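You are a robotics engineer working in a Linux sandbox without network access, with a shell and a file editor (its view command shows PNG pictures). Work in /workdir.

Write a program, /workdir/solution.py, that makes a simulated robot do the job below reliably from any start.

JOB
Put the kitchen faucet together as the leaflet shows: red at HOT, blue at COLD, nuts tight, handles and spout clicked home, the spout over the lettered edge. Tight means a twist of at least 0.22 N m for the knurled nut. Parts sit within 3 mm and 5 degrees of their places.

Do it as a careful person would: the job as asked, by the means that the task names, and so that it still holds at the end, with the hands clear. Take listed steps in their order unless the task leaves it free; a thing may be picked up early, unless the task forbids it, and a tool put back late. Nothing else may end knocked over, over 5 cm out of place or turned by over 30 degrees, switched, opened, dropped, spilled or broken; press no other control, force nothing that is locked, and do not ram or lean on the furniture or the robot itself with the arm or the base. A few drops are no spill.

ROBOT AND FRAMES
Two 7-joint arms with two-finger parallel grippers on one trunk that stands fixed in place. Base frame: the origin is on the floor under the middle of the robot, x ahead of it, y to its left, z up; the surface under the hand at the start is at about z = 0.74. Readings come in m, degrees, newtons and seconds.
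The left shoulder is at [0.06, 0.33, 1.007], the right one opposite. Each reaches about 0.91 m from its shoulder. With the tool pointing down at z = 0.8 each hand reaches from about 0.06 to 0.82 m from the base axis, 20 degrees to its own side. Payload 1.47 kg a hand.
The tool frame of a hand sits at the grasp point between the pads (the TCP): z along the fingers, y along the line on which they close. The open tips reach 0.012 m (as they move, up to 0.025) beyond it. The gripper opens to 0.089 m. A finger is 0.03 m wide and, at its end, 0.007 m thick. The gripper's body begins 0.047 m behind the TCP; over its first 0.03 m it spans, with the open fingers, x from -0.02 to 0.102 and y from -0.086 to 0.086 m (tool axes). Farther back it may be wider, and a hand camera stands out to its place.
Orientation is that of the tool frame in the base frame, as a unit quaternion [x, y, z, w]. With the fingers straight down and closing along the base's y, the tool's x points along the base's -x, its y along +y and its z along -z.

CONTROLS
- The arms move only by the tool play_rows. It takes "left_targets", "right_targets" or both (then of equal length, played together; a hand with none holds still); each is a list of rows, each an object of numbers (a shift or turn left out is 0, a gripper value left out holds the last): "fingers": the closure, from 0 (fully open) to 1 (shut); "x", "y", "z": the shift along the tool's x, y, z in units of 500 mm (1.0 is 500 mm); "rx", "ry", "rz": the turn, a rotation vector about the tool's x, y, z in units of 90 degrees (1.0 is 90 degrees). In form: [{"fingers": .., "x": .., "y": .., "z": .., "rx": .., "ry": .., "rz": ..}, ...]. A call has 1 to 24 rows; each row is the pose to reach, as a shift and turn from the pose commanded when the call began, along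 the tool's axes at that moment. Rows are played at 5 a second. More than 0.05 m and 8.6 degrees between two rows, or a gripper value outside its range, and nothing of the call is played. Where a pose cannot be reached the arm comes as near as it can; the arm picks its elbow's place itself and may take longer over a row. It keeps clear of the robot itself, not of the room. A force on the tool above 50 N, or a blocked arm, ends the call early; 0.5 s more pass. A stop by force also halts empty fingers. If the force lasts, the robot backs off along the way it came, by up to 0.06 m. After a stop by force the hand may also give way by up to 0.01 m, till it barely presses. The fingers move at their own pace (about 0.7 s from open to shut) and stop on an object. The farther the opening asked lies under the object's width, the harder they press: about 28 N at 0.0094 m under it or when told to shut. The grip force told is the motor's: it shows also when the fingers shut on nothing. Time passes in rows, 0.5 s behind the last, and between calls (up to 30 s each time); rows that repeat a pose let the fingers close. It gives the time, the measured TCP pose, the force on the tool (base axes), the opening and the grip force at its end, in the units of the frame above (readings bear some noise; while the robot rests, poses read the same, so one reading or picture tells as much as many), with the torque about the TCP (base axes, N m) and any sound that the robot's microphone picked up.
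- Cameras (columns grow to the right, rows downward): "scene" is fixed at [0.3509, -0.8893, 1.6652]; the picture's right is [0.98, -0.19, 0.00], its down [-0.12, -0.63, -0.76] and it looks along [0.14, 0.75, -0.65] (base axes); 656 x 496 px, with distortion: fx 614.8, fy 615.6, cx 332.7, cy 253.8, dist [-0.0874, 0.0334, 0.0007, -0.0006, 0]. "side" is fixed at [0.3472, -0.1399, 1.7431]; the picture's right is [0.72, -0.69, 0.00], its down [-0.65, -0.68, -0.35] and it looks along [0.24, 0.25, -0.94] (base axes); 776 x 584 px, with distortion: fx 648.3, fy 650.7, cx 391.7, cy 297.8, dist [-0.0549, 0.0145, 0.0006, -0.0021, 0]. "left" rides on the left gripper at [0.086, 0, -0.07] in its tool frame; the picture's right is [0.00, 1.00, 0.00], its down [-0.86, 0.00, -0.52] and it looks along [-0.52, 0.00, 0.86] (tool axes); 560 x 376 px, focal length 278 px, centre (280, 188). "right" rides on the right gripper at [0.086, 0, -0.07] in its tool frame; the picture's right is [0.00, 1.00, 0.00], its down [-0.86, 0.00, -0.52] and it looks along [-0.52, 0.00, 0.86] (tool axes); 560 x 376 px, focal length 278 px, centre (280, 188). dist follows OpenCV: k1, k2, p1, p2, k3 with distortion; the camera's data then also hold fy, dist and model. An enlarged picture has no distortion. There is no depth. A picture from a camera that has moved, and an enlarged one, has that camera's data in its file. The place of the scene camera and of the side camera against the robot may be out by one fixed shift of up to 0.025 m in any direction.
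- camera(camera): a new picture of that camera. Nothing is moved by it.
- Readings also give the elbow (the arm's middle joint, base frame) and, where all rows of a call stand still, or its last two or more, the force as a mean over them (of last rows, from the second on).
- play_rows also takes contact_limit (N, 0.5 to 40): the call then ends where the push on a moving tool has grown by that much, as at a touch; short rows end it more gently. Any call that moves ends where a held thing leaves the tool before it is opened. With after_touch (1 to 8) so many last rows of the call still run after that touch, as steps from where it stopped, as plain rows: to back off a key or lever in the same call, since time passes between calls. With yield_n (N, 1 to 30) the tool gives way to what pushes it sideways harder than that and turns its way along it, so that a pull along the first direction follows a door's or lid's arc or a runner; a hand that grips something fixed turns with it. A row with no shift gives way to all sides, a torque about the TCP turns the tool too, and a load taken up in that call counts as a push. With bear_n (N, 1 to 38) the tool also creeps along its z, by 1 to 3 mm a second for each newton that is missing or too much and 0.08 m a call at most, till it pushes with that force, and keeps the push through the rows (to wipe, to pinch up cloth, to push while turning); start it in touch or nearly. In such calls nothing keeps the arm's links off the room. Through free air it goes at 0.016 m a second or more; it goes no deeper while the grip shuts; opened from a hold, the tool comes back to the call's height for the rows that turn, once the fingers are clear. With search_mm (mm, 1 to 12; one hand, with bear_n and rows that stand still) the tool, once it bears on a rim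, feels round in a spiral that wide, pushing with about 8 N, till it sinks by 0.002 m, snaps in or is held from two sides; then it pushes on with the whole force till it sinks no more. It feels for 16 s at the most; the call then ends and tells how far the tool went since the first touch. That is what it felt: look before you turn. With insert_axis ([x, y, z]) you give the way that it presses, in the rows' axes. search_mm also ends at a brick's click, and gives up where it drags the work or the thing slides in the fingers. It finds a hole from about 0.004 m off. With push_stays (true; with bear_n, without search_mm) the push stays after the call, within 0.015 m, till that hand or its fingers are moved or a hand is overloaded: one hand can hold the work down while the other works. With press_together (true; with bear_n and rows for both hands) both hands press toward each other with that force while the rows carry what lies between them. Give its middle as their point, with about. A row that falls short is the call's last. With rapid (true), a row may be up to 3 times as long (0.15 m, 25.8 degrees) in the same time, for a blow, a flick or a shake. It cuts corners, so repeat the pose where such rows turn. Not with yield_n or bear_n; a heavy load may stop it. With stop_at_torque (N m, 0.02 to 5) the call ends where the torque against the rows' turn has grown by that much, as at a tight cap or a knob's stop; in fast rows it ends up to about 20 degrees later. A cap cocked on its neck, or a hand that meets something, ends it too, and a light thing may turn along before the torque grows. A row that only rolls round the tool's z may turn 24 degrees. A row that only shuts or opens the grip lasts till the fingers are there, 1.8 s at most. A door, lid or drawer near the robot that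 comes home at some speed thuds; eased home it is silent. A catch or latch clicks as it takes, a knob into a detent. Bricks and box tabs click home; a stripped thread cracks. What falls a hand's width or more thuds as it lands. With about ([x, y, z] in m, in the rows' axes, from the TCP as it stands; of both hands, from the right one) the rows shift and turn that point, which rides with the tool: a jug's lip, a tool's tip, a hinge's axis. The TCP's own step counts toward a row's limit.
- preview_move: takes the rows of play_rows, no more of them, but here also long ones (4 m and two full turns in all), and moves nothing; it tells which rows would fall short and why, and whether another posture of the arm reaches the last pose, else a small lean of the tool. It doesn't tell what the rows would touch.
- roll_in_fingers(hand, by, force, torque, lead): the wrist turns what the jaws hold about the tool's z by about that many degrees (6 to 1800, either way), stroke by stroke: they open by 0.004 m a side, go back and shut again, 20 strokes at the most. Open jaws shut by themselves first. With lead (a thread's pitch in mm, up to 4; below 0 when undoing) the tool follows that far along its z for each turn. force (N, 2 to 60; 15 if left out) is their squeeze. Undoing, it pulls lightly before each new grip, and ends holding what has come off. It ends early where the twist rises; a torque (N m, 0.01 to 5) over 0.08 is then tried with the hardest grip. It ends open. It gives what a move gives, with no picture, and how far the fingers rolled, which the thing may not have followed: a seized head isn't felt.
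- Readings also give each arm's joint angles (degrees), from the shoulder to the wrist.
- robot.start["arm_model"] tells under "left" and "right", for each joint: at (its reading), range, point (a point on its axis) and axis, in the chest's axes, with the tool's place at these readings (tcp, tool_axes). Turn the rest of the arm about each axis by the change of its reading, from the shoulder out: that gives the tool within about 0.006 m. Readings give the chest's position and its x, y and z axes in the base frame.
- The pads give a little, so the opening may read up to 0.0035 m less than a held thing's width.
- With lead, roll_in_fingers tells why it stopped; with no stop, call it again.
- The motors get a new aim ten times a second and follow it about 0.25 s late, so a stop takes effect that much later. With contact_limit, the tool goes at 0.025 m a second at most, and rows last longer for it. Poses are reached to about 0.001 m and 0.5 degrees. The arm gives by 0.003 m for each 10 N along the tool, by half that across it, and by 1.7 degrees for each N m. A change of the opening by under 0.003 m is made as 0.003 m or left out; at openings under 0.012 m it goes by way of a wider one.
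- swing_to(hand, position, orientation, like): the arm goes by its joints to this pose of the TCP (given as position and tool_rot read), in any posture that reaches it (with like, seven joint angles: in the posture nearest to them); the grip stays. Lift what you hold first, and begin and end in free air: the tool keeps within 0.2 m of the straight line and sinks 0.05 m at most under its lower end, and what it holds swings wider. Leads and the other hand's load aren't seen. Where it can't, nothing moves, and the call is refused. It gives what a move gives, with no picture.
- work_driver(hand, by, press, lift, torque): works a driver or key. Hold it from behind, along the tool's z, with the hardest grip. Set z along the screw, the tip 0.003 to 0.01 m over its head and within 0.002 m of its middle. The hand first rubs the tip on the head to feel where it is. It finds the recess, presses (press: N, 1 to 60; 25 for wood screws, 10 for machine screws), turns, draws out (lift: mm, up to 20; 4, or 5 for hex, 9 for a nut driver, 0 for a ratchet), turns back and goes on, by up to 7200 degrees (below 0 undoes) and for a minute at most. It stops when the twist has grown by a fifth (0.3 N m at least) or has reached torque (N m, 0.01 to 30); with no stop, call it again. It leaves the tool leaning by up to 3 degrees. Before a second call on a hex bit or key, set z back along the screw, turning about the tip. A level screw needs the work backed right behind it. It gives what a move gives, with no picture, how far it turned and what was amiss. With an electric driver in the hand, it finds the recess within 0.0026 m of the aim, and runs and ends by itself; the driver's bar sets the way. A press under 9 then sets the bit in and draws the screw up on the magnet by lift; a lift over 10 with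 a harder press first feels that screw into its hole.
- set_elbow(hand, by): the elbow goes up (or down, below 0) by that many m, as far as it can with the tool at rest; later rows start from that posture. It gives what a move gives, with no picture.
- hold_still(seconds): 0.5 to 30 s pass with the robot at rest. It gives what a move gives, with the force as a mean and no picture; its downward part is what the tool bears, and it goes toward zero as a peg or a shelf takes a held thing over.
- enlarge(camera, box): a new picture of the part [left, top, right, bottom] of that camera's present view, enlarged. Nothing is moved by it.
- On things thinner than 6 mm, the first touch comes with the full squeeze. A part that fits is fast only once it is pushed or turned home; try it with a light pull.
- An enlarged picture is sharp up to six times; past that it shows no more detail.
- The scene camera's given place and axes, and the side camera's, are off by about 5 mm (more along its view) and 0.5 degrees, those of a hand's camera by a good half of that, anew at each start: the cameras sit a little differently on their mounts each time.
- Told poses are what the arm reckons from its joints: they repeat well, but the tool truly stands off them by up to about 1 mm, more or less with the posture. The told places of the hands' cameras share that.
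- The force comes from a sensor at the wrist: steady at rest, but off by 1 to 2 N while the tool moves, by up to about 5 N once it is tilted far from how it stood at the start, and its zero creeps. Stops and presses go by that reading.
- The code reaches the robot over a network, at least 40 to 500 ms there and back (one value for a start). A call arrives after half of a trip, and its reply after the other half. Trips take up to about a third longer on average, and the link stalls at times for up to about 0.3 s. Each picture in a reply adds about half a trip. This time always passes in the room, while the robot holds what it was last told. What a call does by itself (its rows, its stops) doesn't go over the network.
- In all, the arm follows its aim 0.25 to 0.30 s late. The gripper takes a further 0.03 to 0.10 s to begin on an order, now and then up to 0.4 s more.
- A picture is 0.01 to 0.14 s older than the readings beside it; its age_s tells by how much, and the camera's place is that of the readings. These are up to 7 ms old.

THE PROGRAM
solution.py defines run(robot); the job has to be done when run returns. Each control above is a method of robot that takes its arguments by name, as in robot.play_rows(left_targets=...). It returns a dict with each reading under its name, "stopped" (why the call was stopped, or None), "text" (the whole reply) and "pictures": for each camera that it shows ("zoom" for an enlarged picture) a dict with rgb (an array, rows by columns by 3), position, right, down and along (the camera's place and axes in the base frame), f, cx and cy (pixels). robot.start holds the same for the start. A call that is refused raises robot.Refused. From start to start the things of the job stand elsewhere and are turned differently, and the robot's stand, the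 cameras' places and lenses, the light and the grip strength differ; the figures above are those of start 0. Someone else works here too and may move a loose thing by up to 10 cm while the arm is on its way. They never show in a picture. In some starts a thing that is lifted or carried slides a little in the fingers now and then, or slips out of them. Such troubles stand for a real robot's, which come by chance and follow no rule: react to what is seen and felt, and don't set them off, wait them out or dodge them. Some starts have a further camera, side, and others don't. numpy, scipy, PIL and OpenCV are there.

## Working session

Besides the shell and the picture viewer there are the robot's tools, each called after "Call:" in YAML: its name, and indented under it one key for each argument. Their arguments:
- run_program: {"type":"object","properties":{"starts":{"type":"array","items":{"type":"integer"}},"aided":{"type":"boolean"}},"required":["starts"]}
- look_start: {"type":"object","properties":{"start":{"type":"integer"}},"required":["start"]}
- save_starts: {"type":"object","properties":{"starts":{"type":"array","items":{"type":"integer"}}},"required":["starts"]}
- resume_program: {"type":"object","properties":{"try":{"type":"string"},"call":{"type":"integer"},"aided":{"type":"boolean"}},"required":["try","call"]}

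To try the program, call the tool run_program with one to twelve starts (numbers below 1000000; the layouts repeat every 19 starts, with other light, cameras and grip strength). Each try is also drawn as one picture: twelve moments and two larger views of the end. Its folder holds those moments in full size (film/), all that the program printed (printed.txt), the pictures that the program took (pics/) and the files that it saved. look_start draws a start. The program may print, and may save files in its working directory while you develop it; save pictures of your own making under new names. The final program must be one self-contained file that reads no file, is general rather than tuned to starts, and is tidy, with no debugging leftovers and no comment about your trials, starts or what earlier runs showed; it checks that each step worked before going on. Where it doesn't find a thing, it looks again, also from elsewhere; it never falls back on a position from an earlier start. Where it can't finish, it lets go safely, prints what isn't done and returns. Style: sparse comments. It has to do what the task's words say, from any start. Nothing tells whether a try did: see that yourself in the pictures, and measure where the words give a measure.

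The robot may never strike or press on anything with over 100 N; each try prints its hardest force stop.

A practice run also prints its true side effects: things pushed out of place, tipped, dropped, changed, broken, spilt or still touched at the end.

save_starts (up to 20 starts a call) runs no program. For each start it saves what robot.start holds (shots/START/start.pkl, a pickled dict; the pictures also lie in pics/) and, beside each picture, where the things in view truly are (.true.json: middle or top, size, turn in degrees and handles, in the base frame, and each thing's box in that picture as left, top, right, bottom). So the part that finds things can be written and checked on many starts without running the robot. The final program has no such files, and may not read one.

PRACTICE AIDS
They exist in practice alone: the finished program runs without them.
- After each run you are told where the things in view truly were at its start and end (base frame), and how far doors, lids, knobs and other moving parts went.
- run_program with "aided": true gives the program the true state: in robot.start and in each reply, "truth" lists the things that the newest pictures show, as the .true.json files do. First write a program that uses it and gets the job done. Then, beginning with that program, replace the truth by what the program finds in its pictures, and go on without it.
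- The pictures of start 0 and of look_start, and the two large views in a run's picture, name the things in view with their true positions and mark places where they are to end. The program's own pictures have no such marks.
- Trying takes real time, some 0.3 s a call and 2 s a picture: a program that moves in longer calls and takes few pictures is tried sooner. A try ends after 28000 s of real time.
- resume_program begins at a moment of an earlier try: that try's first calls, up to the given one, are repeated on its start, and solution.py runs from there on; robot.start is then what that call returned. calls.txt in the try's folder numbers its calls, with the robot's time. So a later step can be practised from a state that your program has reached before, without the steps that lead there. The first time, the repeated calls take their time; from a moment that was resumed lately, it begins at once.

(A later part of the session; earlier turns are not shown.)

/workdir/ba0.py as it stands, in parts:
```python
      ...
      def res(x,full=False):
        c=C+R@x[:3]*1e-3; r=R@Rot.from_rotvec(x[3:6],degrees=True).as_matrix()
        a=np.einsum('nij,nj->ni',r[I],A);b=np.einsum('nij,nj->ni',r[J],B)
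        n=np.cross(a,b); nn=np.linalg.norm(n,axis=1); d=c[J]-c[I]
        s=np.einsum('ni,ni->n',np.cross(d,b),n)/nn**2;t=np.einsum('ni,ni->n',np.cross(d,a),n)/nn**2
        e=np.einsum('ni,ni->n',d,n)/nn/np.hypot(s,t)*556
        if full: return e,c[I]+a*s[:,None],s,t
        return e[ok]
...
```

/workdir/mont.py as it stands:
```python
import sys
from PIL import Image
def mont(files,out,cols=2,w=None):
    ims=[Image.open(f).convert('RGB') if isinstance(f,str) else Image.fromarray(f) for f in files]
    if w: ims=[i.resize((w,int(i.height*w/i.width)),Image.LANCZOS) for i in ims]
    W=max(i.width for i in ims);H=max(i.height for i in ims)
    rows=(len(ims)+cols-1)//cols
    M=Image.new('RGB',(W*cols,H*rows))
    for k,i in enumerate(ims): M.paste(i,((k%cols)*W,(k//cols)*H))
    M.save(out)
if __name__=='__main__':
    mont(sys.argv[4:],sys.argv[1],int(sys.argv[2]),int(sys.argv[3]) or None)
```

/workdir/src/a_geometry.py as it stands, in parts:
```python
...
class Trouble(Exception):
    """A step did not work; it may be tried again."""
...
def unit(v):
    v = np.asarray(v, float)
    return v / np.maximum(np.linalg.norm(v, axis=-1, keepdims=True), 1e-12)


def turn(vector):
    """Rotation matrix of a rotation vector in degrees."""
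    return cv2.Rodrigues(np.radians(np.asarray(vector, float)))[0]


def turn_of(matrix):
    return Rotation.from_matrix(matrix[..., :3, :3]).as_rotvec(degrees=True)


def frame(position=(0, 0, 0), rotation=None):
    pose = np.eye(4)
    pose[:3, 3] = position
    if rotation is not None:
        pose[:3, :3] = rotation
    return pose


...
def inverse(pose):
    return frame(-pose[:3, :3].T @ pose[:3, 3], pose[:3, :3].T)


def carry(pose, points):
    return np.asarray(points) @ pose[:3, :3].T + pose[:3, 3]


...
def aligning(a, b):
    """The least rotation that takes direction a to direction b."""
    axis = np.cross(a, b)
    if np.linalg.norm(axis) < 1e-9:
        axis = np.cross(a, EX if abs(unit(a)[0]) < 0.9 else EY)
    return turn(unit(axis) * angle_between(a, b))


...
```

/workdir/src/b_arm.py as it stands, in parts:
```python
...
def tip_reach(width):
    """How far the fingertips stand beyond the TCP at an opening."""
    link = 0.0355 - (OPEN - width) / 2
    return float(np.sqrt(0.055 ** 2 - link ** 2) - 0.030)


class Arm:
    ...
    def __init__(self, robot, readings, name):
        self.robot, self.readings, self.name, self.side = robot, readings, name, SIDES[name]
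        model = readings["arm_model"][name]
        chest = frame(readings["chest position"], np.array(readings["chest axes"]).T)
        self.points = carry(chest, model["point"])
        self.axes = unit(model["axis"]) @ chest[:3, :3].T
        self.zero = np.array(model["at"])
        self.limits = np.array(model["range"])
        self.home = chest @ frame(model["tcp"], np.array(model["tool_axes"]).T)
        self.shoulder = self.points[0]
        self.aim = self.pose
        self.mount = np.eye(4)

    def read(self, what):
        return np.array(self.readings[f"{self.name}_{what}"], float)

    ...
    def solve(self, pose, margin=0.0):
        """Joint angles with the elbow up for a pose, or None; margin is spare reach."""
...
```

Call:
run_program:
  starts: [11,12,13,14,15,16,17,18]
  aided: true

```text
start 11: the program ran to its end; ended at 63 s after 51 calls; force stops 0; side effects: none; picture: runs/007_start11/film.png
truly, at the start (base frame, m): deck plate middle [0.519, 0.002, 0.748], turned -88.0 degrees; hot cartridge middle [0.505, 0.217, 0.768], turned 51.0 degrees; cold cartridge middle [0.42, 0.147, 0.768], turned 90.0 degrees; spout collar middle [0.417, -0.026, 0.752], turned -88.0 degrees; knurled nut middle [0.435, 0.238, 0.75], turned 175.0 degrees; red capped handle middle [0.415, -0.102, 0.757], turned -29.0 degrees; knurled nut middle [0.419, 0.078, 0.75], turned -64.0 degrees; blue capped handle middle [0.463, -0.262, 0.757], turned 148.0 degrees; faucet spout middle [0.6, -0.276, 0.755], turned -148.0 degrees
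truly, at the end (base frame, m): deck plate middle [0.519, 0.002, 0.748], turned -88.0 degrees; hot cartridge middle [0.505, 0.217, 0.768], turned 51.0 degrees; cold cartridge middle [0.42, 0.147, 0.768], turned 90.0 degrees; spout collar middle [0.417, -0.026, 0.752], turned -88.0 degrees; knurled nut middle [0.435, 0.238, 0.75], turned 175.0 degrees; red capped handle middle [0.415, -0.102, 0.757], turned -29.0 degrees; knurled nut middle [0.419, 0.078, 0.75], turned -64.0 degrees; blue capped handle middle [0.463, -0.262, 0.757], turned 148.0 degrees; faucet spout middle [0.6, -0.276, 0.755], turned -148.0 degrees; folded blue t-shirt middle [0.612, -0.505, 0.769], turned -89.0 degrees; folded blue t-shirt middle [0.607, -0.499, 0.749], turned -91.0 degrees

start 12: the program ran to its end; ended at 51 s after 51 calls; force stops 0; side effects: none; picture: runs/007_start12/film.png
truly, at the start (base frame, m): deck plate middle [0.543, -0.152, 0.748], turned 92.0 degrees; hot cartridge middle [0.721, -0.089, 0.768], turned 133.0 degrees; cold cartridge middle [0.709, 0.147, 0.768], turned -147.0 degrees; spout collar middle [0.457, -0.099, 0.752], turned 112.0 degrees; knurled nut middle [0.512, 0.065, 0.75], turned 93.0 degrees; red capped handle middle [0.444, -0.274, 0.757], turned -27.0 degrees; knurled nut middle [0.433, 0.045, 0.75], turned 126.0 degrees; blue capped handle middle [0.478, -0.373, 0.757], turned -127.0 degrees; faucet spout middle [0.706, -0.279, 0.777], turned 152.0 degrees
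truly, at the end (base frame, m): deck plate middle [0.543, -0.152, 0.748], turned 92.0 degrees; hot cartridge middle [0.721, -0.089, 0.768], turned 133.0 degrees; cold cartridge middle [0.709, 0.147, 0.768], turned -147.0 degrees; spout collar middle [0.457, -0.099, 0.752], turned 112.0 degrees; knurled nut middle [0.512, 0.065, 0.75], turned 93.0 degrees; red capped handle middle [0.444, -0.274, 0.757], turned -27.0 degrees; knurled nut middle [0.433, 0.045, 0.75], turned 126.0 degrees; blue capped handle middle [0.478, -0.373, 0.757], turned -127.0 degrees; faucet spout middle [0.706, -0.279, 0.777], turned 152.0 degrees; folded blue t-shirt middle [0.611, -0.6, 0.769], turned -89.0 degrees; folded blue t-shirt middle [0.607, -0.598, 0.749], turned -91.0 degrees

start 13: the program ran to its end; ended at 76 s after 51 calls; force stops 0; side effects: none; picture: runs/007_start13/film.png
truly, at the start (base frame, m): deck plate middle [0.574, -0.003, 0.748], turned -94.0 degrees; hot cartridge middle [0.808, 0.29, 0.768], turned -33.0 degrees; cold cartridge middle [0.776, 0.219, 0.768], turned -70.0 degrees; spout collar middle [0.627, -0.212, 0.752], turned -23.0 degrees; knurled nut middle [0.585, 0.185, 0.75], turned 116.0 degrees; red capped handle middle [0.487, -0.127, 0.757], turned 179.0 degrees; knurled nut middle [0.479, 0.14, 0.75], turned 88.0 degrees; blue capped handle middle [0.522, -0.209, 0.757], turned 116.0 degrees; faucet spout middle [0.719, -0.121, 0.777], turned 129.0 degrees
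truly, at the end (base frame, m): deck plate middle [0.574, -0.003, 0.748], turned -94.0 degrees; hot cartridge middle [0.808, 0.29, 0.768], turned -33.0 degrees; cold cartridge middle [0.776, 0.219, 0.768], turned -70.0 degrees; spout collar middle [0.627, -0.212, 0.752], turned -23.0 degrees; knurled nut middle [0.585, 0.185, 0.75], turned 116.0 degrees; red capped handle middle [0.487, -0.127, 0.757], turned 179.0 degrees; knurled nut middle [0.479, 0.14, 0.75], turned 88.0 degrees; blue capped handle middle [0.522, -0.209, 0.757], turned 116.0 degrees; faucet spout middle [0.719, -0.121, 0.777], turned 129.0 degrees; folded blue t-shirt middle [0.661, -0.45, 0.769], turned -89.0 degrees

start 14: the program ran to its end; ended at 47 s after 51 calls; force stops 0; side effects: none; picture: runs/007_start14/film.png
truly, at the start (base frame, m): deck plate middle [0.539, -0.138, 0.748], turned -84.0 degrees; hot cartridge middle [0.736, 0.114, 0.768], turned 84.0 degrees; cold cartridge middle [0.697, 0.01, 0.768], turned -30.0 degrees; spout collar middle [0.588, -0.357, 0.752], turned 128.0 degrees; knurled nut middle [0.494, 0.077, 0.75], turned -33.0 degrees; red capped handle middle [0.443, -0.288, 0.757], turned -107.0 degrees; knurled nut middle [0.453, -0.001, 0.75], turned 132.0 degrees; blue capped handle middle [0.488, -0.404, 0.757], turned 80.0 degrees; faucet spout middle [0.767, -0.351, 0.765], turned 178.0 degrees
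truly, at the end (base frame, m): deck plate middle [0.539, -0.138, 0.748], turned -84.0 degrees; hot cartridge middle [0.736, 0.114, 0.768], turned 84.0 degrees; cold cartridge middle [0.697, 0.01, 0.768], turned -30.0 degrees; spout collar middle [0.588, -0.357, 0.752], turned 128.0 degrees; knurled nut middle [0.494, 0.077, 0.75], turned -33.0 degrees; red capped handle middle [0.443, -0.288, 0.757], turned -107.0 degrees; knurled nut middle [0.453, -0.001, 0.75], turned 132.0 degrees; blue capped handle middle [0.488, -0.404, 0.757], turned 80.0 degrees; faucet spout middle [0.767, -0.351, 0.765], turned 178.0 degrees

start 15: the program ran to its end; ended at 52 s after 51 calls; force stops 0; side effects: none; picture: runs/007_start15/film.png
truly, at the start (base frame, m): deck plate middle [0.543, -0.141, 0.748], turned -91.0 degrees; hot cartridge middle [0.711, 0.057, 0.768], turned 111.0 degrees; cold cartridge middle [0.464, -0.036, 0.768], turned -79.0 degrees; spout collar middle [0.412, -0.106, 0.752], turned -114.0 degrees; knurled nut middle [0.493, 0.12, 0.75], turned -73.0 degrees; red capped handle middle [0.436, -0.282, 0.757], turned -93.0 degrees; knurled nut middle [0.409, 0.044, 0.75], turned -4.0 degrees; blue capped handle middle [0.467, -0.374, 0.757], turned -172.0 degrees; faucet spout middle [0.559, -0.234, 0.767], turned 0.0 degrees
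truly, at the end (base frame, m): deck plate middle [0.543, -0.141, 0.748], turned -91.0 degrees; hot cartridge middle [0.711, 0.057, 0.768], turned 111.0 degrees; cold cartridge middle [0.464, -0.036, 0.768], turned -79.0 degrees; spout collar middle [0.412, -0.106, 0.752], turned -114.0 degrees; knurled nut middle [0.493, 0.12, 0.75], turned -73.0 degrees; red capped handle middle [0.436, -0.282, 0.757], turned -93.0 degrees; knurled nut middle [0.409, 0.044, 0.75], turned -4.0 degrees; blue capped handle middle [0.467, -0.374, 0.757], turned -172.0 degrees; faucet spout middle [0.559, -0.234, 0.767], turned 0.0 degrees; folded blue t-shirt middle [0.611, -0.6, 0.769], turned -89.0 degrees; folded blue t-shirt middle [0.607, -0.598, 0.749], turned -91.0 degrees

start 16: the program ran to its end; ended at 59 s after 51 calls; force stops 0; side effects: none; picture: runs/007_start16/film.png
truly, at the start (base frame, m): deck plate middle [0.509, -0.09, 0.748], turned -87.0 degrees; hot cartridge middle [0.817, 0.194, 0.768], turned 148.0 degrees; cold cartridge middle [0.732, 0.092, 0.768], turned 122.0 degrees; spout collar middle [0.519, 0.118, 0.752], turned -94.0 degrees; knurled nut middle [0.443, 0.131, 0.75], turned -69.0 degrees; red capped handle middle [0.419, -0.17, 0.757], turned 107.0 degrees; knurled nut middle [0.419, -0.057, 0.75], turned -129.0 degrees; blue capped handle middle [0.443, -0.296, 0.757], turned -60.0 degrees; faucet spout middle [0.511, -0.238, 0.761], turned 36.0 degrees
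truly, at the end (base frame, m): deck plate middle [0.509, -0.09, 0.748], turned -87.0 degrees; hot cartridge middle [0.817, 0.194, 0.768], turned 148.0 degrees; cold cartridge middle [0.732, 0.092, 0.768], turned 122.0 degrees; spout collar middle [0.519, 0.118, 0.752], turned -94.0 degrees; knurled nut middle [0.443, 0.131, 0.75], turned -69.0 degrees; red capped handle middle [0.419, -0.17, 0.757], turned 107.0 degrees; knurled nut middle [0.419, -0.057, 0.75], turned -129.0 degrees; blue capped handle middle [0.443, -0.296, 0.757], turned -60.0 degrees; faucet spout middle [0.511, -0.238, 0.761], turned 36.0 degrees; folded blue t-shirt middle [0.612, -0.55, 0.769], turned -89.0 degrees; folded blue t-shirt middle [0.607, -0.548, 0.749], turned -91.0 degrees

start 17: the program ran to its end; ended at 63 s after 51 calls; force stops 0; side effects: none; picture: runs/007_start17/film.png
truly, at the start (base frame, m): deck plate middle [0.538, 0.107, 0.748], turned -87.0 degrees; hot cartridge middle [0.586, 0.304, 0.768], turned 94.0 degrees; cold cartridge middle [0.737, 0.132, 0.768], turned -48.0 degrees; spout collar middle [0.443, 0.054, 0.752], turned -2.0 degrees; knurled nut middle [0.515, 0.341, 0.75], turned 99.0 degrees; red capped handle middle [0.435, -0.062, 0.757], turned 106.0 degrees; knurled nut middle [0.432, 0.292, 0.75], turned 26.0 degrees; blue capped handle middle [0.508, -0.06, 0.757], turned -120.0 degrees; faucet spout middle [0.587, -0.127, 0.755], turned 12.0 degrees; folded blue t-shirt middle [0.612, -0.351, 0.769], turned -89.0 degrees; folded blue t-shirt middle [0.607, -0.348, 0.749], turned -91.0 degrees
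truly, at the end (base frame, m): deck plate middle [0.538, 0.107, 0.748], turned -87.0 degrees; hot cartridge middle [0.586, 0.304, 0.768], turned 94.0 degrees; cold cartridge middle [0.737, 0.132, 0.768], turned -48.0 degrees; spout collar middle [0.443, 0.054, 0.752], turned -2.0 degrees; knurled nut middle [0.515, 0.341, 0.75], turned 99.0 degrees; red capped handle middle [0.435, -0.062, 0.757], turned 106.0 degrees; knurled nut middle [0.432, 0.292, 0.75], turned 26.0 degrees; blue capped handle middle [0.508, -0.06, 0.757], turned -120.0 degrees; faucet spout middle [0.587, -0.127, 0.755], turned 12.0 degrees; folded blue t-shirt middle [0.612, -0.351, 0.769], turned -89.0 degrees; folded blue t-shirt middle [0.607, -0.348, 0.749], turned -91.0 degrees

start 18: the program ran to its end; ended at 49 s after 51 calls; force stops 0; side effects: none; picture: runs/007_start18/film.png
truly, at the start (base frame, m): deck plate middle [0.545, 0.059, 0.748], turned -89.0 degrees; hot cartridge middle [0.419, 0.313, 0.768], turned 34.0 degrees; cold cartridge middle [0.71, 0.257, 0.768], turned -31.0 degrees; spout collar middle [0.468, 0.13, 0.752], turned 77.0 degrees; knurled nut middle [0.494, 0.313, 0.75], turned 69.0 degrees; red capped handle middle [0.452, 0.001, 0.757], turned -71.0 degrees; knurled nut middle [0.45, 0.2, 0.75], turned -90.0 degrees; blue capped handle middle [0.441, -0.163, 0.757], turned -155.0 degrees; faucet spout middle [0.526, -0.103, 0.758], turned -139.0 degrees; folded blue t-shirt middle [0.611, -0.4, 0.769], turned -89.0 degrees; folded blue t-shirt middle [0.607, -0.398, 0.749], turned -91.0 degrees
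truly, at the end (base frame, m): deck plate middle [0.545, 0.059, 0.748], turned -89.0 degrees; hot cartridge middle [0.419, 0.313, 0.768], turned 34.0 degrees; cold cartridge middle [0.71, 0.257, 0.768], turned -31.0 degrees; spout collar middle [0.468, 0.13, 0.752], turned 77.0 degrees; knurled nut middle [0.494, 0.313, 0.75], turned 69.0 degrees; red capped handle middle [0.452, 0.001, 0.757], turned -71.0 degrees; knurled nut middle [0.45, 0.2, 0.75], turned -90.0 degrees; blue capped handle middle [0.441, -0.163, 0.757], turned -155.0 degrees; faucet spout middle [0.526, -0.103, 0.758], turned -139.0 degrees; folded blue t-shirt middle [0.611, -0.4, 0.769], turned -89.0 degrees; folded blue t-shirt middle [0.607, -0.398, 0.749], turned -91.0 degrees
```

```bash
cd /workdir; ls runs/*/log.pkl | wc -l; du -sh runs; df -h .
```

```text
20
873M	runs
Filesystem      Size  Used Avail Use% Mounted on
/dev/vda        252G  2.3G   79G   3% /
```

```bash
cd /workdir; cat > src/c_shapes.py <<'E'
# ---------------------------------------------------------------- shapes
# A piece has a signed distance and edge samples: point, tangent and, for the outline of a
# round surface, its signed radius. Pieces are given in millimetres.

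def line_edges(a, b, radius=0.0, step=2.5 * MM):
    a, b = np.asarray(a, float), np.asarray(b, float)
    count = int(np.clip(np.linalg.norm(b - a) / step, 2, 30))
    points = a + (np.arange(count)[:, None] + 0.5) / count * (b - a)
    return np.vstack([np.hstack([points, np.tile([*unit(b - a), r], (count, 1))])
                      for r in ({radius, -radius})])


def circle_edges(radius, height):
    count = int(np.clip(radius * 2.5 / MM, 14, 40))
    angles = np.arange(count) * 2 * np.pi / count
    cos, sin, zero = np.cos(angles), np.sin(angles), np.zeros(count)
    return np.stack([radius * cos, radius * sin, zero + height, -sin, cos, zero, zero], axis=1)


def place_edges(pose, edges):
    return np.hstack([carry(pose, edges[:, :3]), edges[:, 3:6] @ pose[:3, :3].T, edges[:, 6:]])


def segment_distance(points, starts, ends):
    offset, along = points[:, None] - starts, ends - starts
    share = np.clip(np.einsum("nmi,mi->nm", offset, along) / (along ** 2).sum(1), 0, 1)
    offset -= share[..., None] * along
    return np.sqrt(np.einsum("nmi,nmi->nm", offset, offset).min(1))


class Lathe:
    """A closed profile of (radius, height) turned about an axis."""

    def __init__(self, profile, at=(0, 0, 0), axis=EZ, bands=()):
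        self.profile = np.array(profile, float) * MM
        self.next = np.roll(self.profile, -1, axis=0)
        self.pose = frame(np.array(at) * MM, aligning(EZ, axis))
        edges = [circle_edges(r, z) for r, z in [*self.profile, *(np.array(bands) * MM)] if r > 0]
        edges += [line_edges(EZ * z0, EZ * z1, r0) for (r0, z0), (r1, z1) in zip(self.profile, self.next)
                  if r0 == r1 > 0 and z1 - z0 > 3 * MM]
        self.edges = place_edges(self.pose, np.vstack(edges))

    def distance(self, points):
        local = carry(inverse(self.pose), points)
        flat = np.stack([np.hypot(local[:, 0], local[:, 1]), local[:, 2]], axis=1)
        skin = (self.profile[:, 0] > 0) | (self.next[:, 0] > 0)
        (r0, z0), (r1, z1) = self.profile[skin].T, self.next[skin].T
        r, z = flat[:, :1], flat[:, 1:]
        crossings = ((z0 > z) != (z1 > z)) & (r < r0 + (z - z0) * (r1 - r0) / (z1 - z0 + 1e-12))
        sign = 1 - 2 * (crossings.sum(1) % 2)
        return sign * segment_distance(flat, self.profile[skin], self.next[skin])


class Block:
    """A box between two corners; its upper edges may be rounded."""

    def __init__(self, low, high, rounding=0.0):
        low, high = np.array(low) * MM, np.array(high) * MM
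        self.middle, self.half, self.rounding = (low + high) / 2, abs(high - low) / 2, rounding * MM
        signs = np.array([[-1, -1], [1, -1], [1, 1], [-1, 1], [-1, -1]])
        top = self.middle + (self.half - self.rounding) * np.c_[signs, np.ones(5)]
        foot = self.middle + self.half * np.c_[signs, -np.ones(5)]
        self.corners = np.vstack([top[:4], foot[:4]])
        self.edges = np.vstack([line_edges(top[i], top[i + 1], self.rounding) for i in range(4)]
                               + [line_edges(foot[i], foot[i + 1]) for i in range(4)])

    def distance(self, points):
        beyond = abs(points - self.middle) - self.half + self.rounding
        return np.linalg.norm(np.maximum(beyond, 0), axis=1) + np.minimum(beyond.max(1), 0) - self.rounding


class Pipe:
    """A round tube along a path."""

    def __init__(self, path, radius):
        self.path, self.radius = np.array(path, float) * MM, radius * MM
        self.edges = np.vstack([line_edges(a, b, self.radius, 4 * MM)
                                for a, b in zip(self.path, self.path[1:])])

    def distance(self, points):
        return segment_distance(points, self.path[:-1], self.path[1:]) - self.radius


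class Shape:
    """A rigid union of pieces, with further edges that are only marks on it."""

    def __init__(self, pieces, marks=()):
        self.pieces = pieces
        edges = np.vstack([piece.edges for piece in pieces] + list(marks))
        reach = abs(edges[:, 6:]) * np.sqrt(1 - np.minimum(edges[:, 3:6] ** 2, 1))
        self.low, self.high = (edges[:, :3] - reach).min(0), (edges[:, :3] + reach).max(0)
        self.middle = (self.low + self.high) / 2
        self.edges = edges[(edges[:, 6] != 0) | (self.distance(edges[:, :3]) > -0.4 * MM)]

    def distance(self, points, within=0.02):
        """Signed distance; beyond `within` it is only a lower bound."""
        result = np.linalg.norm(np.maximum(abs(points - self.middle) - (self.high - self.low) / 2, 0), axis=1)
        near = result <= within
        if near.any():
            result[near] = np.min([piece.distance(points[near]) for piece in self.pieces], axis=0)
        return result


def outline(corners):
    corners = np.array(corners, float) * MM
    return np.vstack([line_edges(a, b) for a, b in zip(corners, np.roll(corners, -1, axis=0))])


def hole_edges(radius, at):
    return place_edges(frame(np.array(at) * MM), circle_edges(radius * MM, 0))


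# The body's frame: on the table under the middle post, x away from the lettering, y toward HOT.
SPAN, SLAB_TOP, POST_TOP = 101.6, 46, 86
POST = [(10.5, 56), (15.3, 56), (15.3, 84.5), (13.8, 86), (11.8, 86), (10.5, 84.7)]
LABELS = [[(-59, y - 27.5, SLAB_TOP), (-35, y - 27.5, SLAB_TOP), (-35, y + 27.5, SLAB_TOP), (-59, y + 27.5, SLAB_TOP)]
          for y in (SPAN, -SPAN)]
BODY = Shape([Block((-62, -160, 20), (53, 160, SLAB_TOP), 1), Block((-18, -119, SLAB_TOP), (18, 119, 56), 1.5)]
             + [Lathe(POST, (0, y, 0)) for y in (SPAN, 0, -SPAN)], map(outline, LABELS))
PLATE = Shape([Block((-27, -130, 0), (27, 130, 16), 3)], [hole_edges(16, (0, y, 16)) for y in (SPAN, 0, -SPAN)])
CARTRIDGE = Shape([Lathe([(0, 0), (9, 0), (10, 1), (10, 28), (14, 28), (14, 30.5), (5, 30.5), (5, 55), (3.8, 56), (0, 56)],
                         bands=[(10, 4), (10, 7)])])
NUT = Shape([Lathe([(16, 0), (21, 0), (21, 18), (19.2, 20), (6.3, 20), (6.3, 16), (16, 16)])])
COLLAR = Shape([Lathe([(16.2, 0), (20.4, 0), (20.4, 22.5), (19.4, 23.5), (16.2, 23.5)])])
SPOKE = [(0, 9), (5, 9), (5, 26.5), (3.5, 28), (0, 28)]
HANDLE = Shape([Lathe([(5.3, 0), (15, 0), (15, 12), (11, 16), (11, 30.5), (9.5, 32.5), (8.3, 32.5), (8.3, 34), (0, 34), (0, 20), (5.3, 20)])]
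               + [Lathe(SPOKE, (0, 0, 25), axis) for axis in (EX, EY, -EX, -EY)])
# The spout's frame: at the end of its plug, z up the shank, the outlet toward -x.
TUBE, BEND, BEND_HEIGHT = 9, 50, 136
NECK = [(0, 0, 40)] + [(BEND * (np.cos(a) - 1), 0, BEND_HEIGHT + BEND * np.sin(a)) for a in np.linspace(0, np.pi, 13)]
SPOUT = Shape([Lathe([(0, 0), (9, 0), (10, 1), (10, 25), (19.5, 25), (19.5, 30), (12, 34), (9, 34), (9, 42), (0, 42)]),
               Pipe(NECK, TUBE),
               Lathe([(0, 0), (10.5, 0), (10.5, 14), (0, 14)], (-2 * BEND, 0, BEND_HEIGHT), -EZ)])


E
cat > src/d_vision.py <<'E'
# ---------------------------------------------------------------- pictures

class View:
    """A picture with its camera; `shade` lists polygons in space that hide a part of it."""

    def __init__(self, picture, mount=np.eye(4)):
        self.rgb, self.f = picture["rgb"], float(picture["f"])
        self.centre = np.array([picture["cx"], picture["cy"]]) - 0.5
        axes = np.stack([picture["right"], picture["down"], picture["along"]], axis=1)
        self.told = frame(picture["position"], Rotation.from_matrix(axes).as_matrix())
        self.clear = np.ones(self.rgb.shape[:2], np.uint8)
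        self.levels = {}
        self.set_mount(mount)

    def set_mount(self, mount):
        self.pose = self.told @ mount
        self.eye = self.pose[:3, 3]

    def project(self, points):
        local = (points - self.eye) @ self.pose[:3, :3]
        depth = np.maximum(local[..., 2], 1e-3)
        return self.centre + self.f * local[..., :2] / depth[..., None], depth

    def rays(self, pixels):
        return np.c_[(pixels - self.centre) / self.f, np.ones(len(pixels))] @ self.pose[:3, :3].T

    def shows(self, points):
        pixels = self.project(points)[0]
        return sample(self.clear, pixels, cv2.INTER_NEAREST) > 0

    def hide(self, hulls):
        self.clear[:] = 0
        self.clear[3:-3, 3:-3] = 1
        for corners in hulls:
            pixels = np.clip(self.project(corners)[0], -2e4, 2e4).astype(np.int32)
            cv2.fillConvexPoly(self.clear, cv2.convexHull(pixels), 0)

    def level(self, k):
        """The picture, halved k times, and its two gradients."""
        if k not in self.levels:
            image = cv2.pyrDown(self.level(k - 1)[0]) if k else self.rgb.astype(np.float32)
            soft = cv2.GaussianBlur(image, (0, 0), 0.8 if k == 0 else 0.4)
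            self.levels[k] = (image, cv2.Scharr(soft, -1, 1, 0, scale=1 / 32), cv2.Scharr(soft, -1, 0, 1, scale=1 / 32))
        return self.levels[k]

    def contour(self, edges):
        return edges[:, :3] + edges[:, 6:] * unit(np.cross(edges[:, 3:6], self.eye - edges[:, :3]))


def sample(image, pixels, how=cv2.INTER_LINEAR):
    grid = np.clip(pixels, -1e4, 1e4).astype(np.float32).reshape(-1, 2)
    count = len(grid)
    grid = np.vstack([grid, np.zeros((512 - count % 512, 2), np.float32)]).reshape(-1, 512, 2)
    values = cv2.remap(image, grid, None, how)
    return values.reshape(-1, *image.shape[2:])[:count].reshape(pixels.shape[:-1] + image.shape[2:])


def distance_to(solids, points, within=0.02):
    result = np.full(len(points), 1.0)
    for shape, pose in solids:
        result = np.minimum(result, shape.distance(carry(inverse(pose), points), within))
    return result


SIGHT_STEPS = np.r_[0.8, 1.6, 2.6, 4, 6, 8.5, 11.5, np.arange(15, 90, 5.0)] * MM


def in_sight(view, points, solids):
    seen = view.shows(points)
    steps = points[seen, None] + SIGHT_STEPS[:, None] * unit(view.eye - points[seen])[:, None]
    depth = distance_to(solids, steps.reshape(-1, 3), 0).reshape(-1, len(SIGHT_STEPS))
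    seen[seen] = depth.min(1) > -0.25 * MM
    return seen


def edge_candidates(view, edges, spread):
    """For each sample: the picture's edges across it, as offsets in metres and weights."""
    points = view.contour(edges)
    pixels, depth = view.project(points)
    along = unit(view.project(points + 1e-4 * edges[:, 3:6])[0] - pixels)
    normals = np.stack([-along[:, 1], along[:, 0]], axis=1)
    scale = view.f / depth
    k = int(np.clip(np.floor(np.log2(spread * np.median(scale) / 1.6)), 0, 3))
    reach = int(np.ceil(3 * spread * np.median(scale) / 2 ** k)) + 1
    steps = np.arange(-reach, reach + 1.0)
    spots = pixels[:, None] / 2 ** k + steps[:, None] * normals[:, None]
    gx, gy = (sample(g, spots) for g in view.level(k)[1:])
    across = ((gx * normals[:, :1, None] + gy * normals[:, 1:, None]) ** 2).mean(2)
    askew = ((gx * along[:, :1, None] + gy * along[:, 1:, None]) ** 2).mean(2)
    strength = np.sqrt(across)
    before, here, after = strength[:, :-2], strength[:, 1:-1], strength[:, 2:]
    peak = (here >= before) & (here > after)
    shift = np.where(peak, 0.5 * (before - after) / np.minimum(before - 2 * here + after, -1e-6), 0)
    clean = np.maximum(across - 5 * askew, 0)[:, 1:-1]
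    weights = peak * clean / (across[:, 1:-1] + 2.5 ** 2)
    return pixels, normals / scale[:, None], (steps[1:-1] + shift) * 2 ** k / scale[:, None], weights


def fit_edges(build, size, views, solids, spreads):
    """Moves the edges build(x) onto those of the pictures; returns x, the support and the count."""
    x, support, count = np.zeros(size), 0.0, 0
    for spread in np.array(spreads) * MM:
        edges, hiding = build(x), solids(x)
        nudged = [build(x + step) for step in np.eye(size) * 0.1]
        found = []
        for view in views:
            seen = in_sight(view, view.contour(edges), hiding)
            seen &= np.linalg.norm(np.cross(edges[:, 3:6], unit(view.eye - edges[:, :3])), axis=1) > 0.25
            if seen.sum() < 8:
                continue
            pixels, normals, offsets, weights = edge_candidates(view, edges[seen], spread)
            slopes = [((view.project(view.contour(e[seen]))[0] - pixels) * normals).sum(1) / 0.1 for e in nudged]
            order = np.argsort(-weights * np.exp(-0.1 * (offsets / spread) ** 2), axis=1)[:, :3]
            found.append((np.reshape(slopes, (size, len(pixels))).T, np.take_along_axis(offsets, order, 1),
                          np.take_along_axis(weights, order, 1)))
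        if not found:
            return x, 0.0, 0
        slopes, offsets, weights = (np.vstack(part) for part in zip(*found))
        step = np.zeros(size)
        for _ in range(8):
            share = weights * np.exp(-0.5 * ((offsets - (slopes @ step)[:, None]) / spread) ** 2)
            trust = share.sum(1) + 1e-9
            target = (share * offsets).sum(1) / trust
            weighted = slopes.T * (trust / (trust + 0.3))
            step = np.linalg.solve(weighted @ slopes + np.eye(size) * (0.3 * MM) ** 2, weighted @ target)
        x, support, count = x + step, float(share.max(1).mean()), len(share)
    return x, support, count


FLAT, LEVEL, ROUND, FREE = (0, 1), (0, 1, 2, 5), (0, 1, 2, 3, 4), (0, 1, 2, 3, 4, 5)


def fit(shape, pose, views, free=FREE, spreads=(2, 1.2, 0.7, 0.5), others=()):
    """Fits a shape's pose; `free` picks from its own three shifts and three turns."""
    def moved(x):
        change = np.zeros(6)
        change[list(free)] = x
        rotation = turn(change[3:])
        return pose @ frame(change[:3] * MM + shape.middle - rotation @ shape.middle, rotation)

    x, support, count = fit_edges(lambda x: place_edges(moved(x), shape.edges), len(free), views,
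                                  lambda x: [(shape, moved(x)), *others], spreads)
    return moved(x), support, count


def camera_mount(views):
    """How the hand camera truly sits, from features that several views share."""
    sift = cv2.SIFT_create(2500, contrastThreshold=0.02)
    features = []
    for view in views:
        points, marks = sift.detectAndCompute(cv2.cvtColor(view.rgb, cv2.COLOR_RGB2GRAY), view.clear)
        pixels = np.array([point.pt for point in points]) - 0.25
        features.append((np.c_[(pixels - view.centre) / view.f, np.ones(len(pixels))], marks))
    pairs = [(i, j, features[i][0][best.queryIdx], features[j][0][best.trainIdx])
             for i in range(len(views)) for j in range(i)
             for best, second in cv2.BFMatcher().knnMatch(features[i][1], features[j][1], k=2)
             if best.distance < 0.78 * second.distance]
    if len(pairs) < 40:
        raise Trouble("too few features to calibrate a hand camera")
    first, second, rays_a, rays_b = map(np.array, zip(*pairs))
    told = np.array([view.told for view in views])

    def meet(x):
        poses = told @ frame(x[:3] * MM, turn(x[3:]))
        a = np.einsum("nij,nj->ni", poses[first, :3, :3], rays_a)
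        b = np.einsum("nij,nj->ni", poses[second, :3, :3], rays_b)
        base, normal = poses[second, :3, 3] - poses[first, :3, 3], np.cross(a, b)
        square = (normal ** 2).sum(1)
        s, t = ((np.cross(base, ray) * normal).sum(1) / square for ray in (b, a))
        miss = (base * normal).sum(1) / np.sqrt(square) / np.hypot(s, t) * views[0].f
        return miss, poses[first, :3, 3] + a * s[:, None], np.minimum(s, t)

    x = np.zeros(6)
    miss, points, depth = meet(x)
    good = (abs(miss) < 25) & (depth > 0.1) & (depth < 0.7) & (points[:, 2] > TABLE - 0.05)
    for scale in (4, 1.2, 0.4):
        x = least_squares(lambda x: np.r_[meet(x)[0][good], x * [0.05, 0.05, 0.05, 0.5, 0.5, 0.5]], x,
                          loss="cauchy", f_scale=scale).x
    miss, points, _ = meet(x)
    return frame(x[:3] * MM, turn(x[3:])), points[good & (abs(miss) < 1)]


E
cat > dev.py <<'E'
import glob,pickle,time,json,sys
for f in sorted(glob.glob('/workdir/src/*.py')): exec(compile(open(f).read(),f,'exec'))
from mont import mont
np.set_printoptions(precision=4,suppress=True,linewidth=160)
def overlay(view,solids,around=None,size=0.05,out=460,others=()):
    if around is None: im=view.rgb.copy(); k=1;o=np.zeros(2)
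    else:
        uv,d=view.project(np.array(around)); h=size*view.f/d; k=out/2/h; o=uv-h
        im=cv2.warpAffine(view.rgb,np.array([[k,0,-k*o[0]],[0,k,-k*o[1]]]),(out,out),flags=cv2.INTER_CUBIC)
    for sh,pose in solids:
        e=place_edges(pose,sh.edges);P=view.contour(e);s=in_sight(view,P,list(solids)+list(others))
        for u in (view.project(P[s])[0]-o)*k: cv2.circle(im,tuple(np.round(u*16).astype(int)),16,(0,255,0),-1,cv2.LINE_AA,4)
    return im
def fingers0(pose,w):
    return [carry(pose,Block((-18,s*(w/2/MM-2),-45),(18,s*(w/2/MM+22),tip_reach(w)/MM+2)).corners) for s in(1,-1)]
def old_views():
    L=pickle.load(open('/workdir/runs/004_start0/log.pkl','rb'));cal=pickle.load(open('/workdir/cal0.pkl','rb'))
    V={}
    for i,l in enumerate(L):
        if l['cam'] in cal:
            x=cal[l['cam']];v=View(l['pic'],frame(x[:3]*MM,turn(x[3:])));v.tag=l['tag'];v.cam=l['cam'];v.hide(fingers0(frame(*l['pose']),OPEN));V[i]=v
    return V
def load(s):
    f=glob.glob(f'/workdir/runs/00[567]_start{s}/log.pkl')[0]
    D=pickle.load(open(f,'rb'));V=[]
    for l in D['log']:
        v=View(l['pic']);v.cam=l['cam'];v.hand=l['pose'];v.hide(fingers0(l['pose'],OPEN));V.append(v)
    return V,D['start']
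E
cat > t1.py <<'E'
from dev import *
V=old_views();B=[v for v in V.values() if v.rgb.shape[1]==1120]
t=time.time();p,s,n=fit(BODY,frame([0.65,0.029,0.74]),B,FREE,(3,2,1.2,0.7,0.5));print(p[:3,3],turn_of(p),s,n,time.time()-t)
ims=[overlay(V[i],[(BODY,p)],carry(p,[0,y,0.07]),0.07) for i,y in((18,0.1),(25,-0.1),(51,-0.1),(104,0.1))]
pp,s,n=fit(PLATE,frame([0.537,0.049,0.74],turn([0,0,-4])),B);print(pp[:3,3],turn_of(pp),s,n)
ims+=[overlay(V[i],[(PLATE,pp)],carry(pp,[0,y,0.01]),0.05) for i,y in((18,0.0),(25,0.1),(97,0.1),(104,0.1))]
mont(ims,'v/a.png',4)
ims=[]
for i in (0,18,31,45):
    ims.append(V[i].rgb)
print([i for i,v in V.items() if v.rgb.shape[1]==1120])
E
python3 t1.py
```

```text
[0.6493 0.0303 0.7421] [ 0.2047  0.2572 -0.0595] 0.3834511816247213 11160 1.5316030979156494Traceback (most recent call last):
  File "/workdir/t1.py", line 4, in <module>
    ims=[overlay(V[i],[(BODY,p)],carry(p,[0,y,0.07]),0.07) for i,y in((18,0.1),(25,-0.1),(51,-0.1),(104,0.1))]
                 ~^^^
KeyError: 18
```

View /workdir/v/a.png

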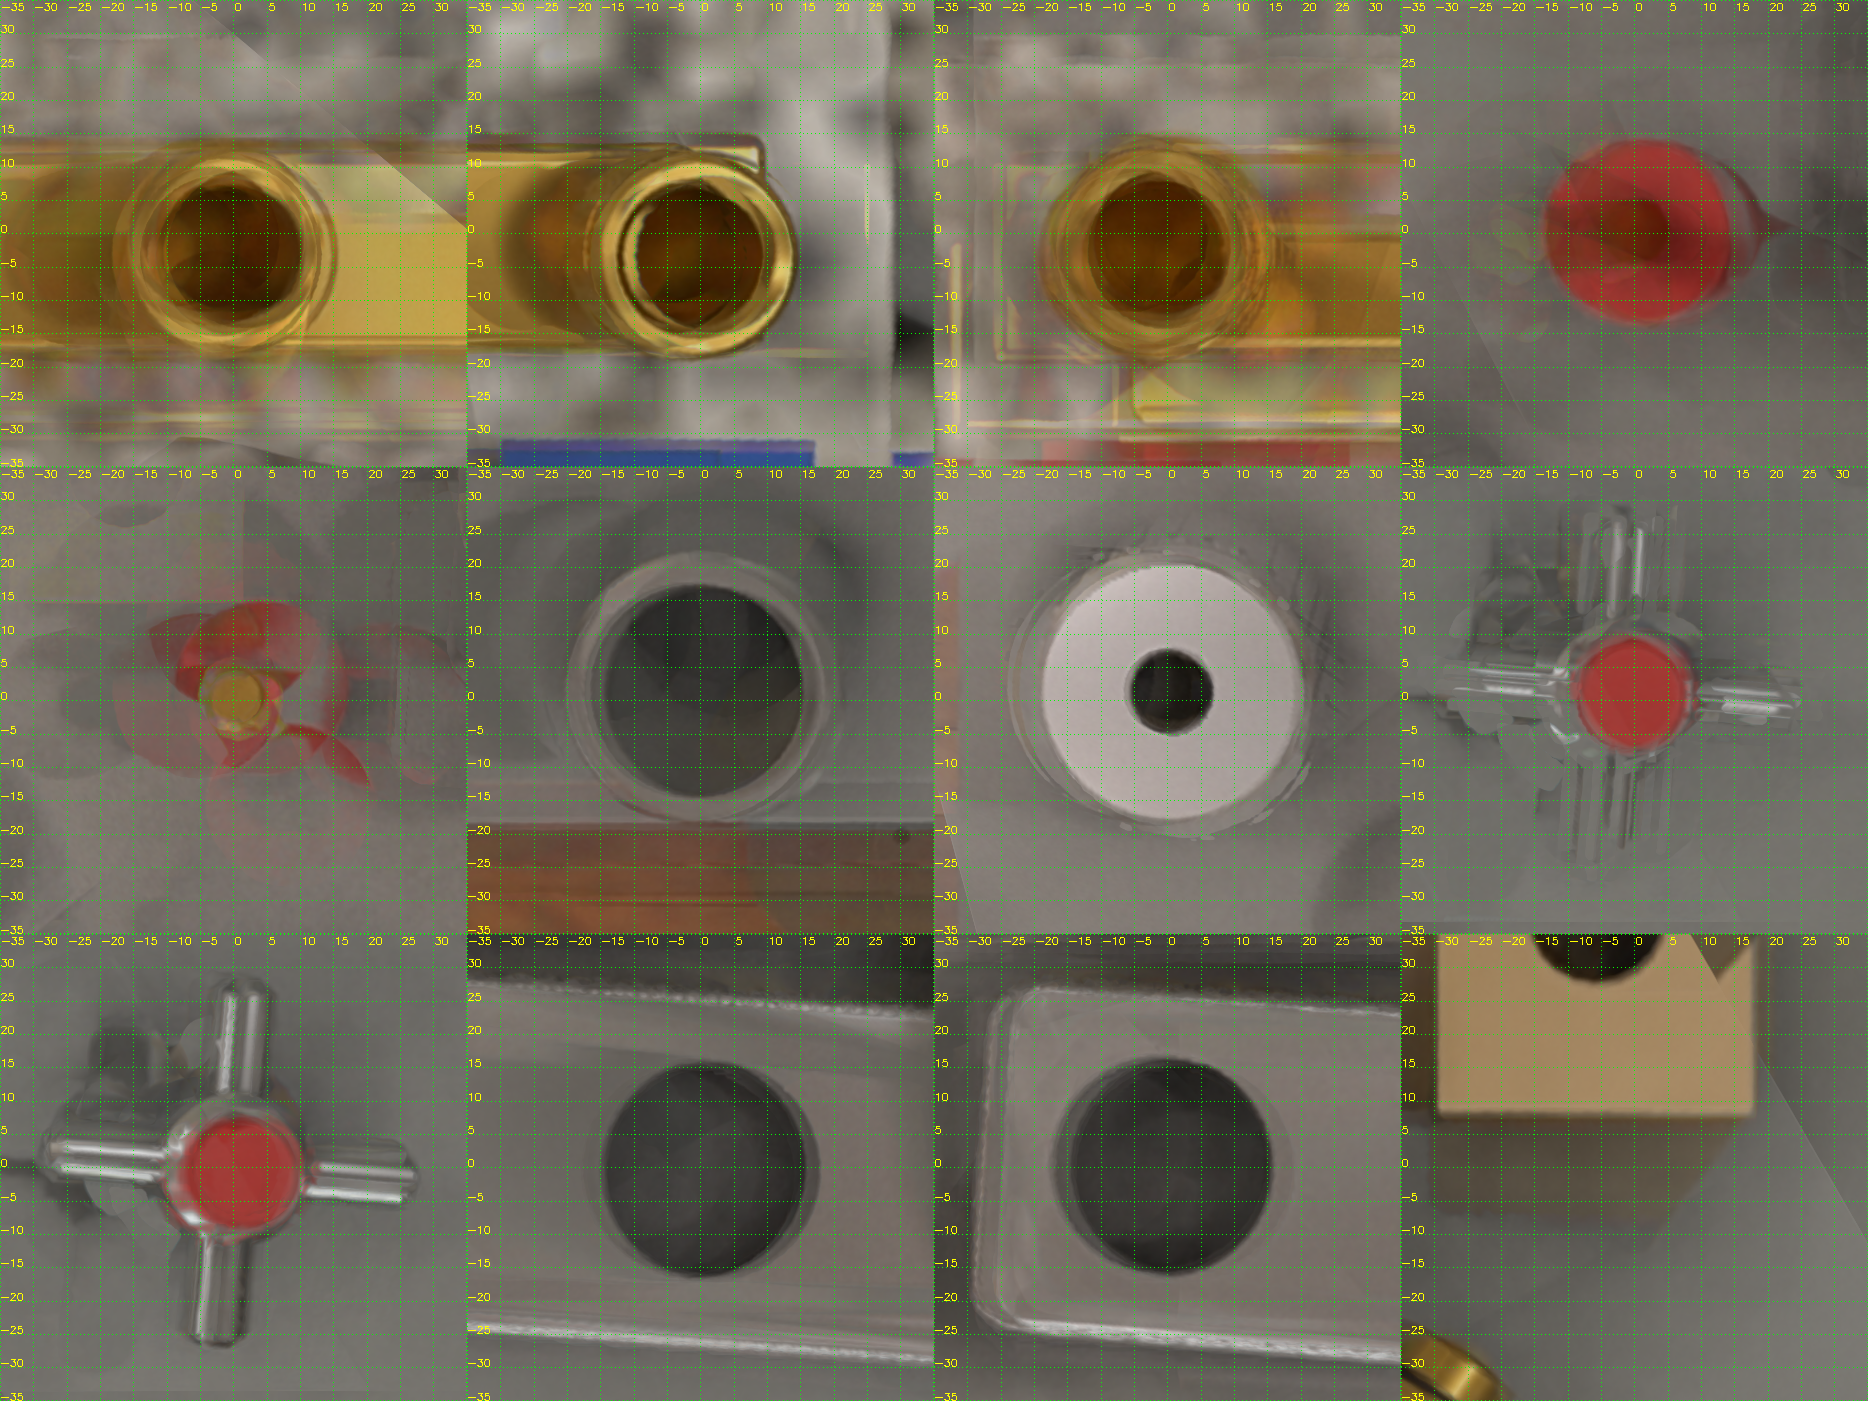

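```bash
cd /workdir; cat >> dev.py <<'E'
import copy
def fit_dims(make,dims,groups,spreads=(1.5,1,0.7,0.5,0.4),fixed=(),free=FREE,perview=False,rounds=1):
    """groups: list of (pose, views). returns dims, poses"""
    dims={k:v+1e-3*np.sin(i+1) for i,(k,v) in enumerate(dims.items())}
    keys=[k for k in dims if k not in fixed]
    poses=[g[0] for g in groups]
    for sp in list(spreads)+[spreads[-1]]*rounds:
        sh=make(**dims); E0=sh.edges
        dE=[]
        for k in keys:
            e=make(**{**dims,k:dims[k]+1e-5}).edges; dE.append((e-E0)/1e-5)
        dE=np.array(dE); W=[]
        for i,(p0,vs) in enumerate(groups):
            poses[i],s,n=fit(sh,poses[i],vs,free,(sp,))
            for v in vs:
                pv=fit(sh,poses[i],[v],(0,1,2),(max(sp,0.8),sp))[0] if perview else poses[i]
                if gap(pv,poses[i])[0]>0.003: pv=poses[i]
                w=copy.copy(v); w.pose=inverse(pv)@v.pose; w.eye=w.pose[:3,3]; W.append(w)
        def build(x):
            T=frame(x[len(keys):]*MM)
            return place_edges(T,E0+np.tensordot(x[:len(keys)],dE,1))
        x,s,n=fit_edges(build,len(keys)+3,W,lambda x:[(sh,np.eye(4))],(sp,))
        for k,d in zip(keys,x): dims[k]+=d
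        poses=[p@frame(x[len(keys):]*MM) for p in poses]
    print({k:round(float(v),2) for k,v in dims.items()},round(s,3),n)
    return make(**dims),poses
E
cat > t1.py <<'E'
from dev import *
V=old_views();I=[i for i,v in V.items() if v.rgb.shape[1]==1120];B=[V[i] for i in I];print(I)
def body(span,st,pt,r,rt,ri,rb,cz,cz2,bt,bw,bl,x0,x1,sl,l0,l1,ly0,ly1,sb):
    P=[(rb,bt),(r,bt),(r,pt-cz),(rt,pt),(ri,pt),(rb,pt-cz2)]
    L=[[(l0,s*ly0,st),(l1,s*ly0,st),(l1,s*ly1,st),(l0,s*ly1,st)] for s in(1,-1)]
    return Shape([Block((x0,-sl,sb),(x1,sl,st),1),Block((-bw,-bl,st),(bw,bl,bt),1.5)]+[Lathe(P,(0,y,0)) for y in(span,0,-span)],map(outline,L))
d=dict(span=101.6,st=46,pt=86,r=15.3,rt=13.8,ri=11.8,rb=10.5,cz=1.5,cz2=1.3,bt=56,bw=18,bl=119,x0=-62,x1=53,sl=160,l0=-59,l1=-35,ly0=74,ly1=129,sb=20)
Z=[v for v in V.values() if v.tag=='post']
sh,(p,)=fit_dims(body,d,[(frame([0.6493,0.0303,0.741]),B+Z)],(2,1.5,1,0.7,0.5,0.3),fixed=('st',),perview=True,rounds=2)
print(p[:3,3],turn_of(p))
ims=[overlay(V[I[i]],[(sh,p)],carry(p,[0,y,0.07]),0.06) for i,y in((2,0.1),(3,-0.1),(7,-0.1),(14,0.1))]
def plate(span,r,w,l,f): return Shape([Block((-w,-l,0),(w,l,16),f)],[hole_edges(r,(0,y,16)) for y in(span,0,-span)])
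sh,(pp,)=fit_dims(plate,dict(span=101.6,r=16,w=27,l=130,f=3),[(frame([0.537,0.049,0.74],turn([0,0,-4])),B)],perview=True);print(pp[:3,3],turn_of(pp))
ims+=[overlay(V[I[i]],[(sh,pp)],carry(pp,[0,y,0.01]),0.05) for i,y in((2,0.0),(3,0.1),(13,0.1),(14,0.1))]
mont(ims,'v/a.png',4)
E
time python3 t1.py
```

```text
[0, 11, 19, 26, 32, 39, 46, 52, 58, 66, 73, 82, 89, 97, 104]
{'span': 101.84, 'st': 46.0, 'pt': 86.38, 'r': 14.76, 'rt': 11.82, 'ri': 11.82, 'rb': 11.82, 'cz': 2.41, 'cz2': -0.0, 'bt': 56.84, 'bw': 17.65, 'bl': 117.32, 'x0': -64.39, 'x1': 54.56, 'sl': 159.11, 'l0': -58.62, 'l1': -34.7, 'ly0': 74.78, 'ly1': 128.69, 'sb': 17.79} 0.489 16953
[0.6487 0.0311 0.7419] [0.2248 0.5393 0.0049]
{'span': 101.82, 'r': 16.45, 'w': 25.98, 'l': 129.62, 'f': 1.85} 0.558 3500
[0.5368 0.0486 0.7377] [-0.0344 -1.17   -4.1813]
real	0m17.023s
user	0m17.477s
sys	0m0.636s
```

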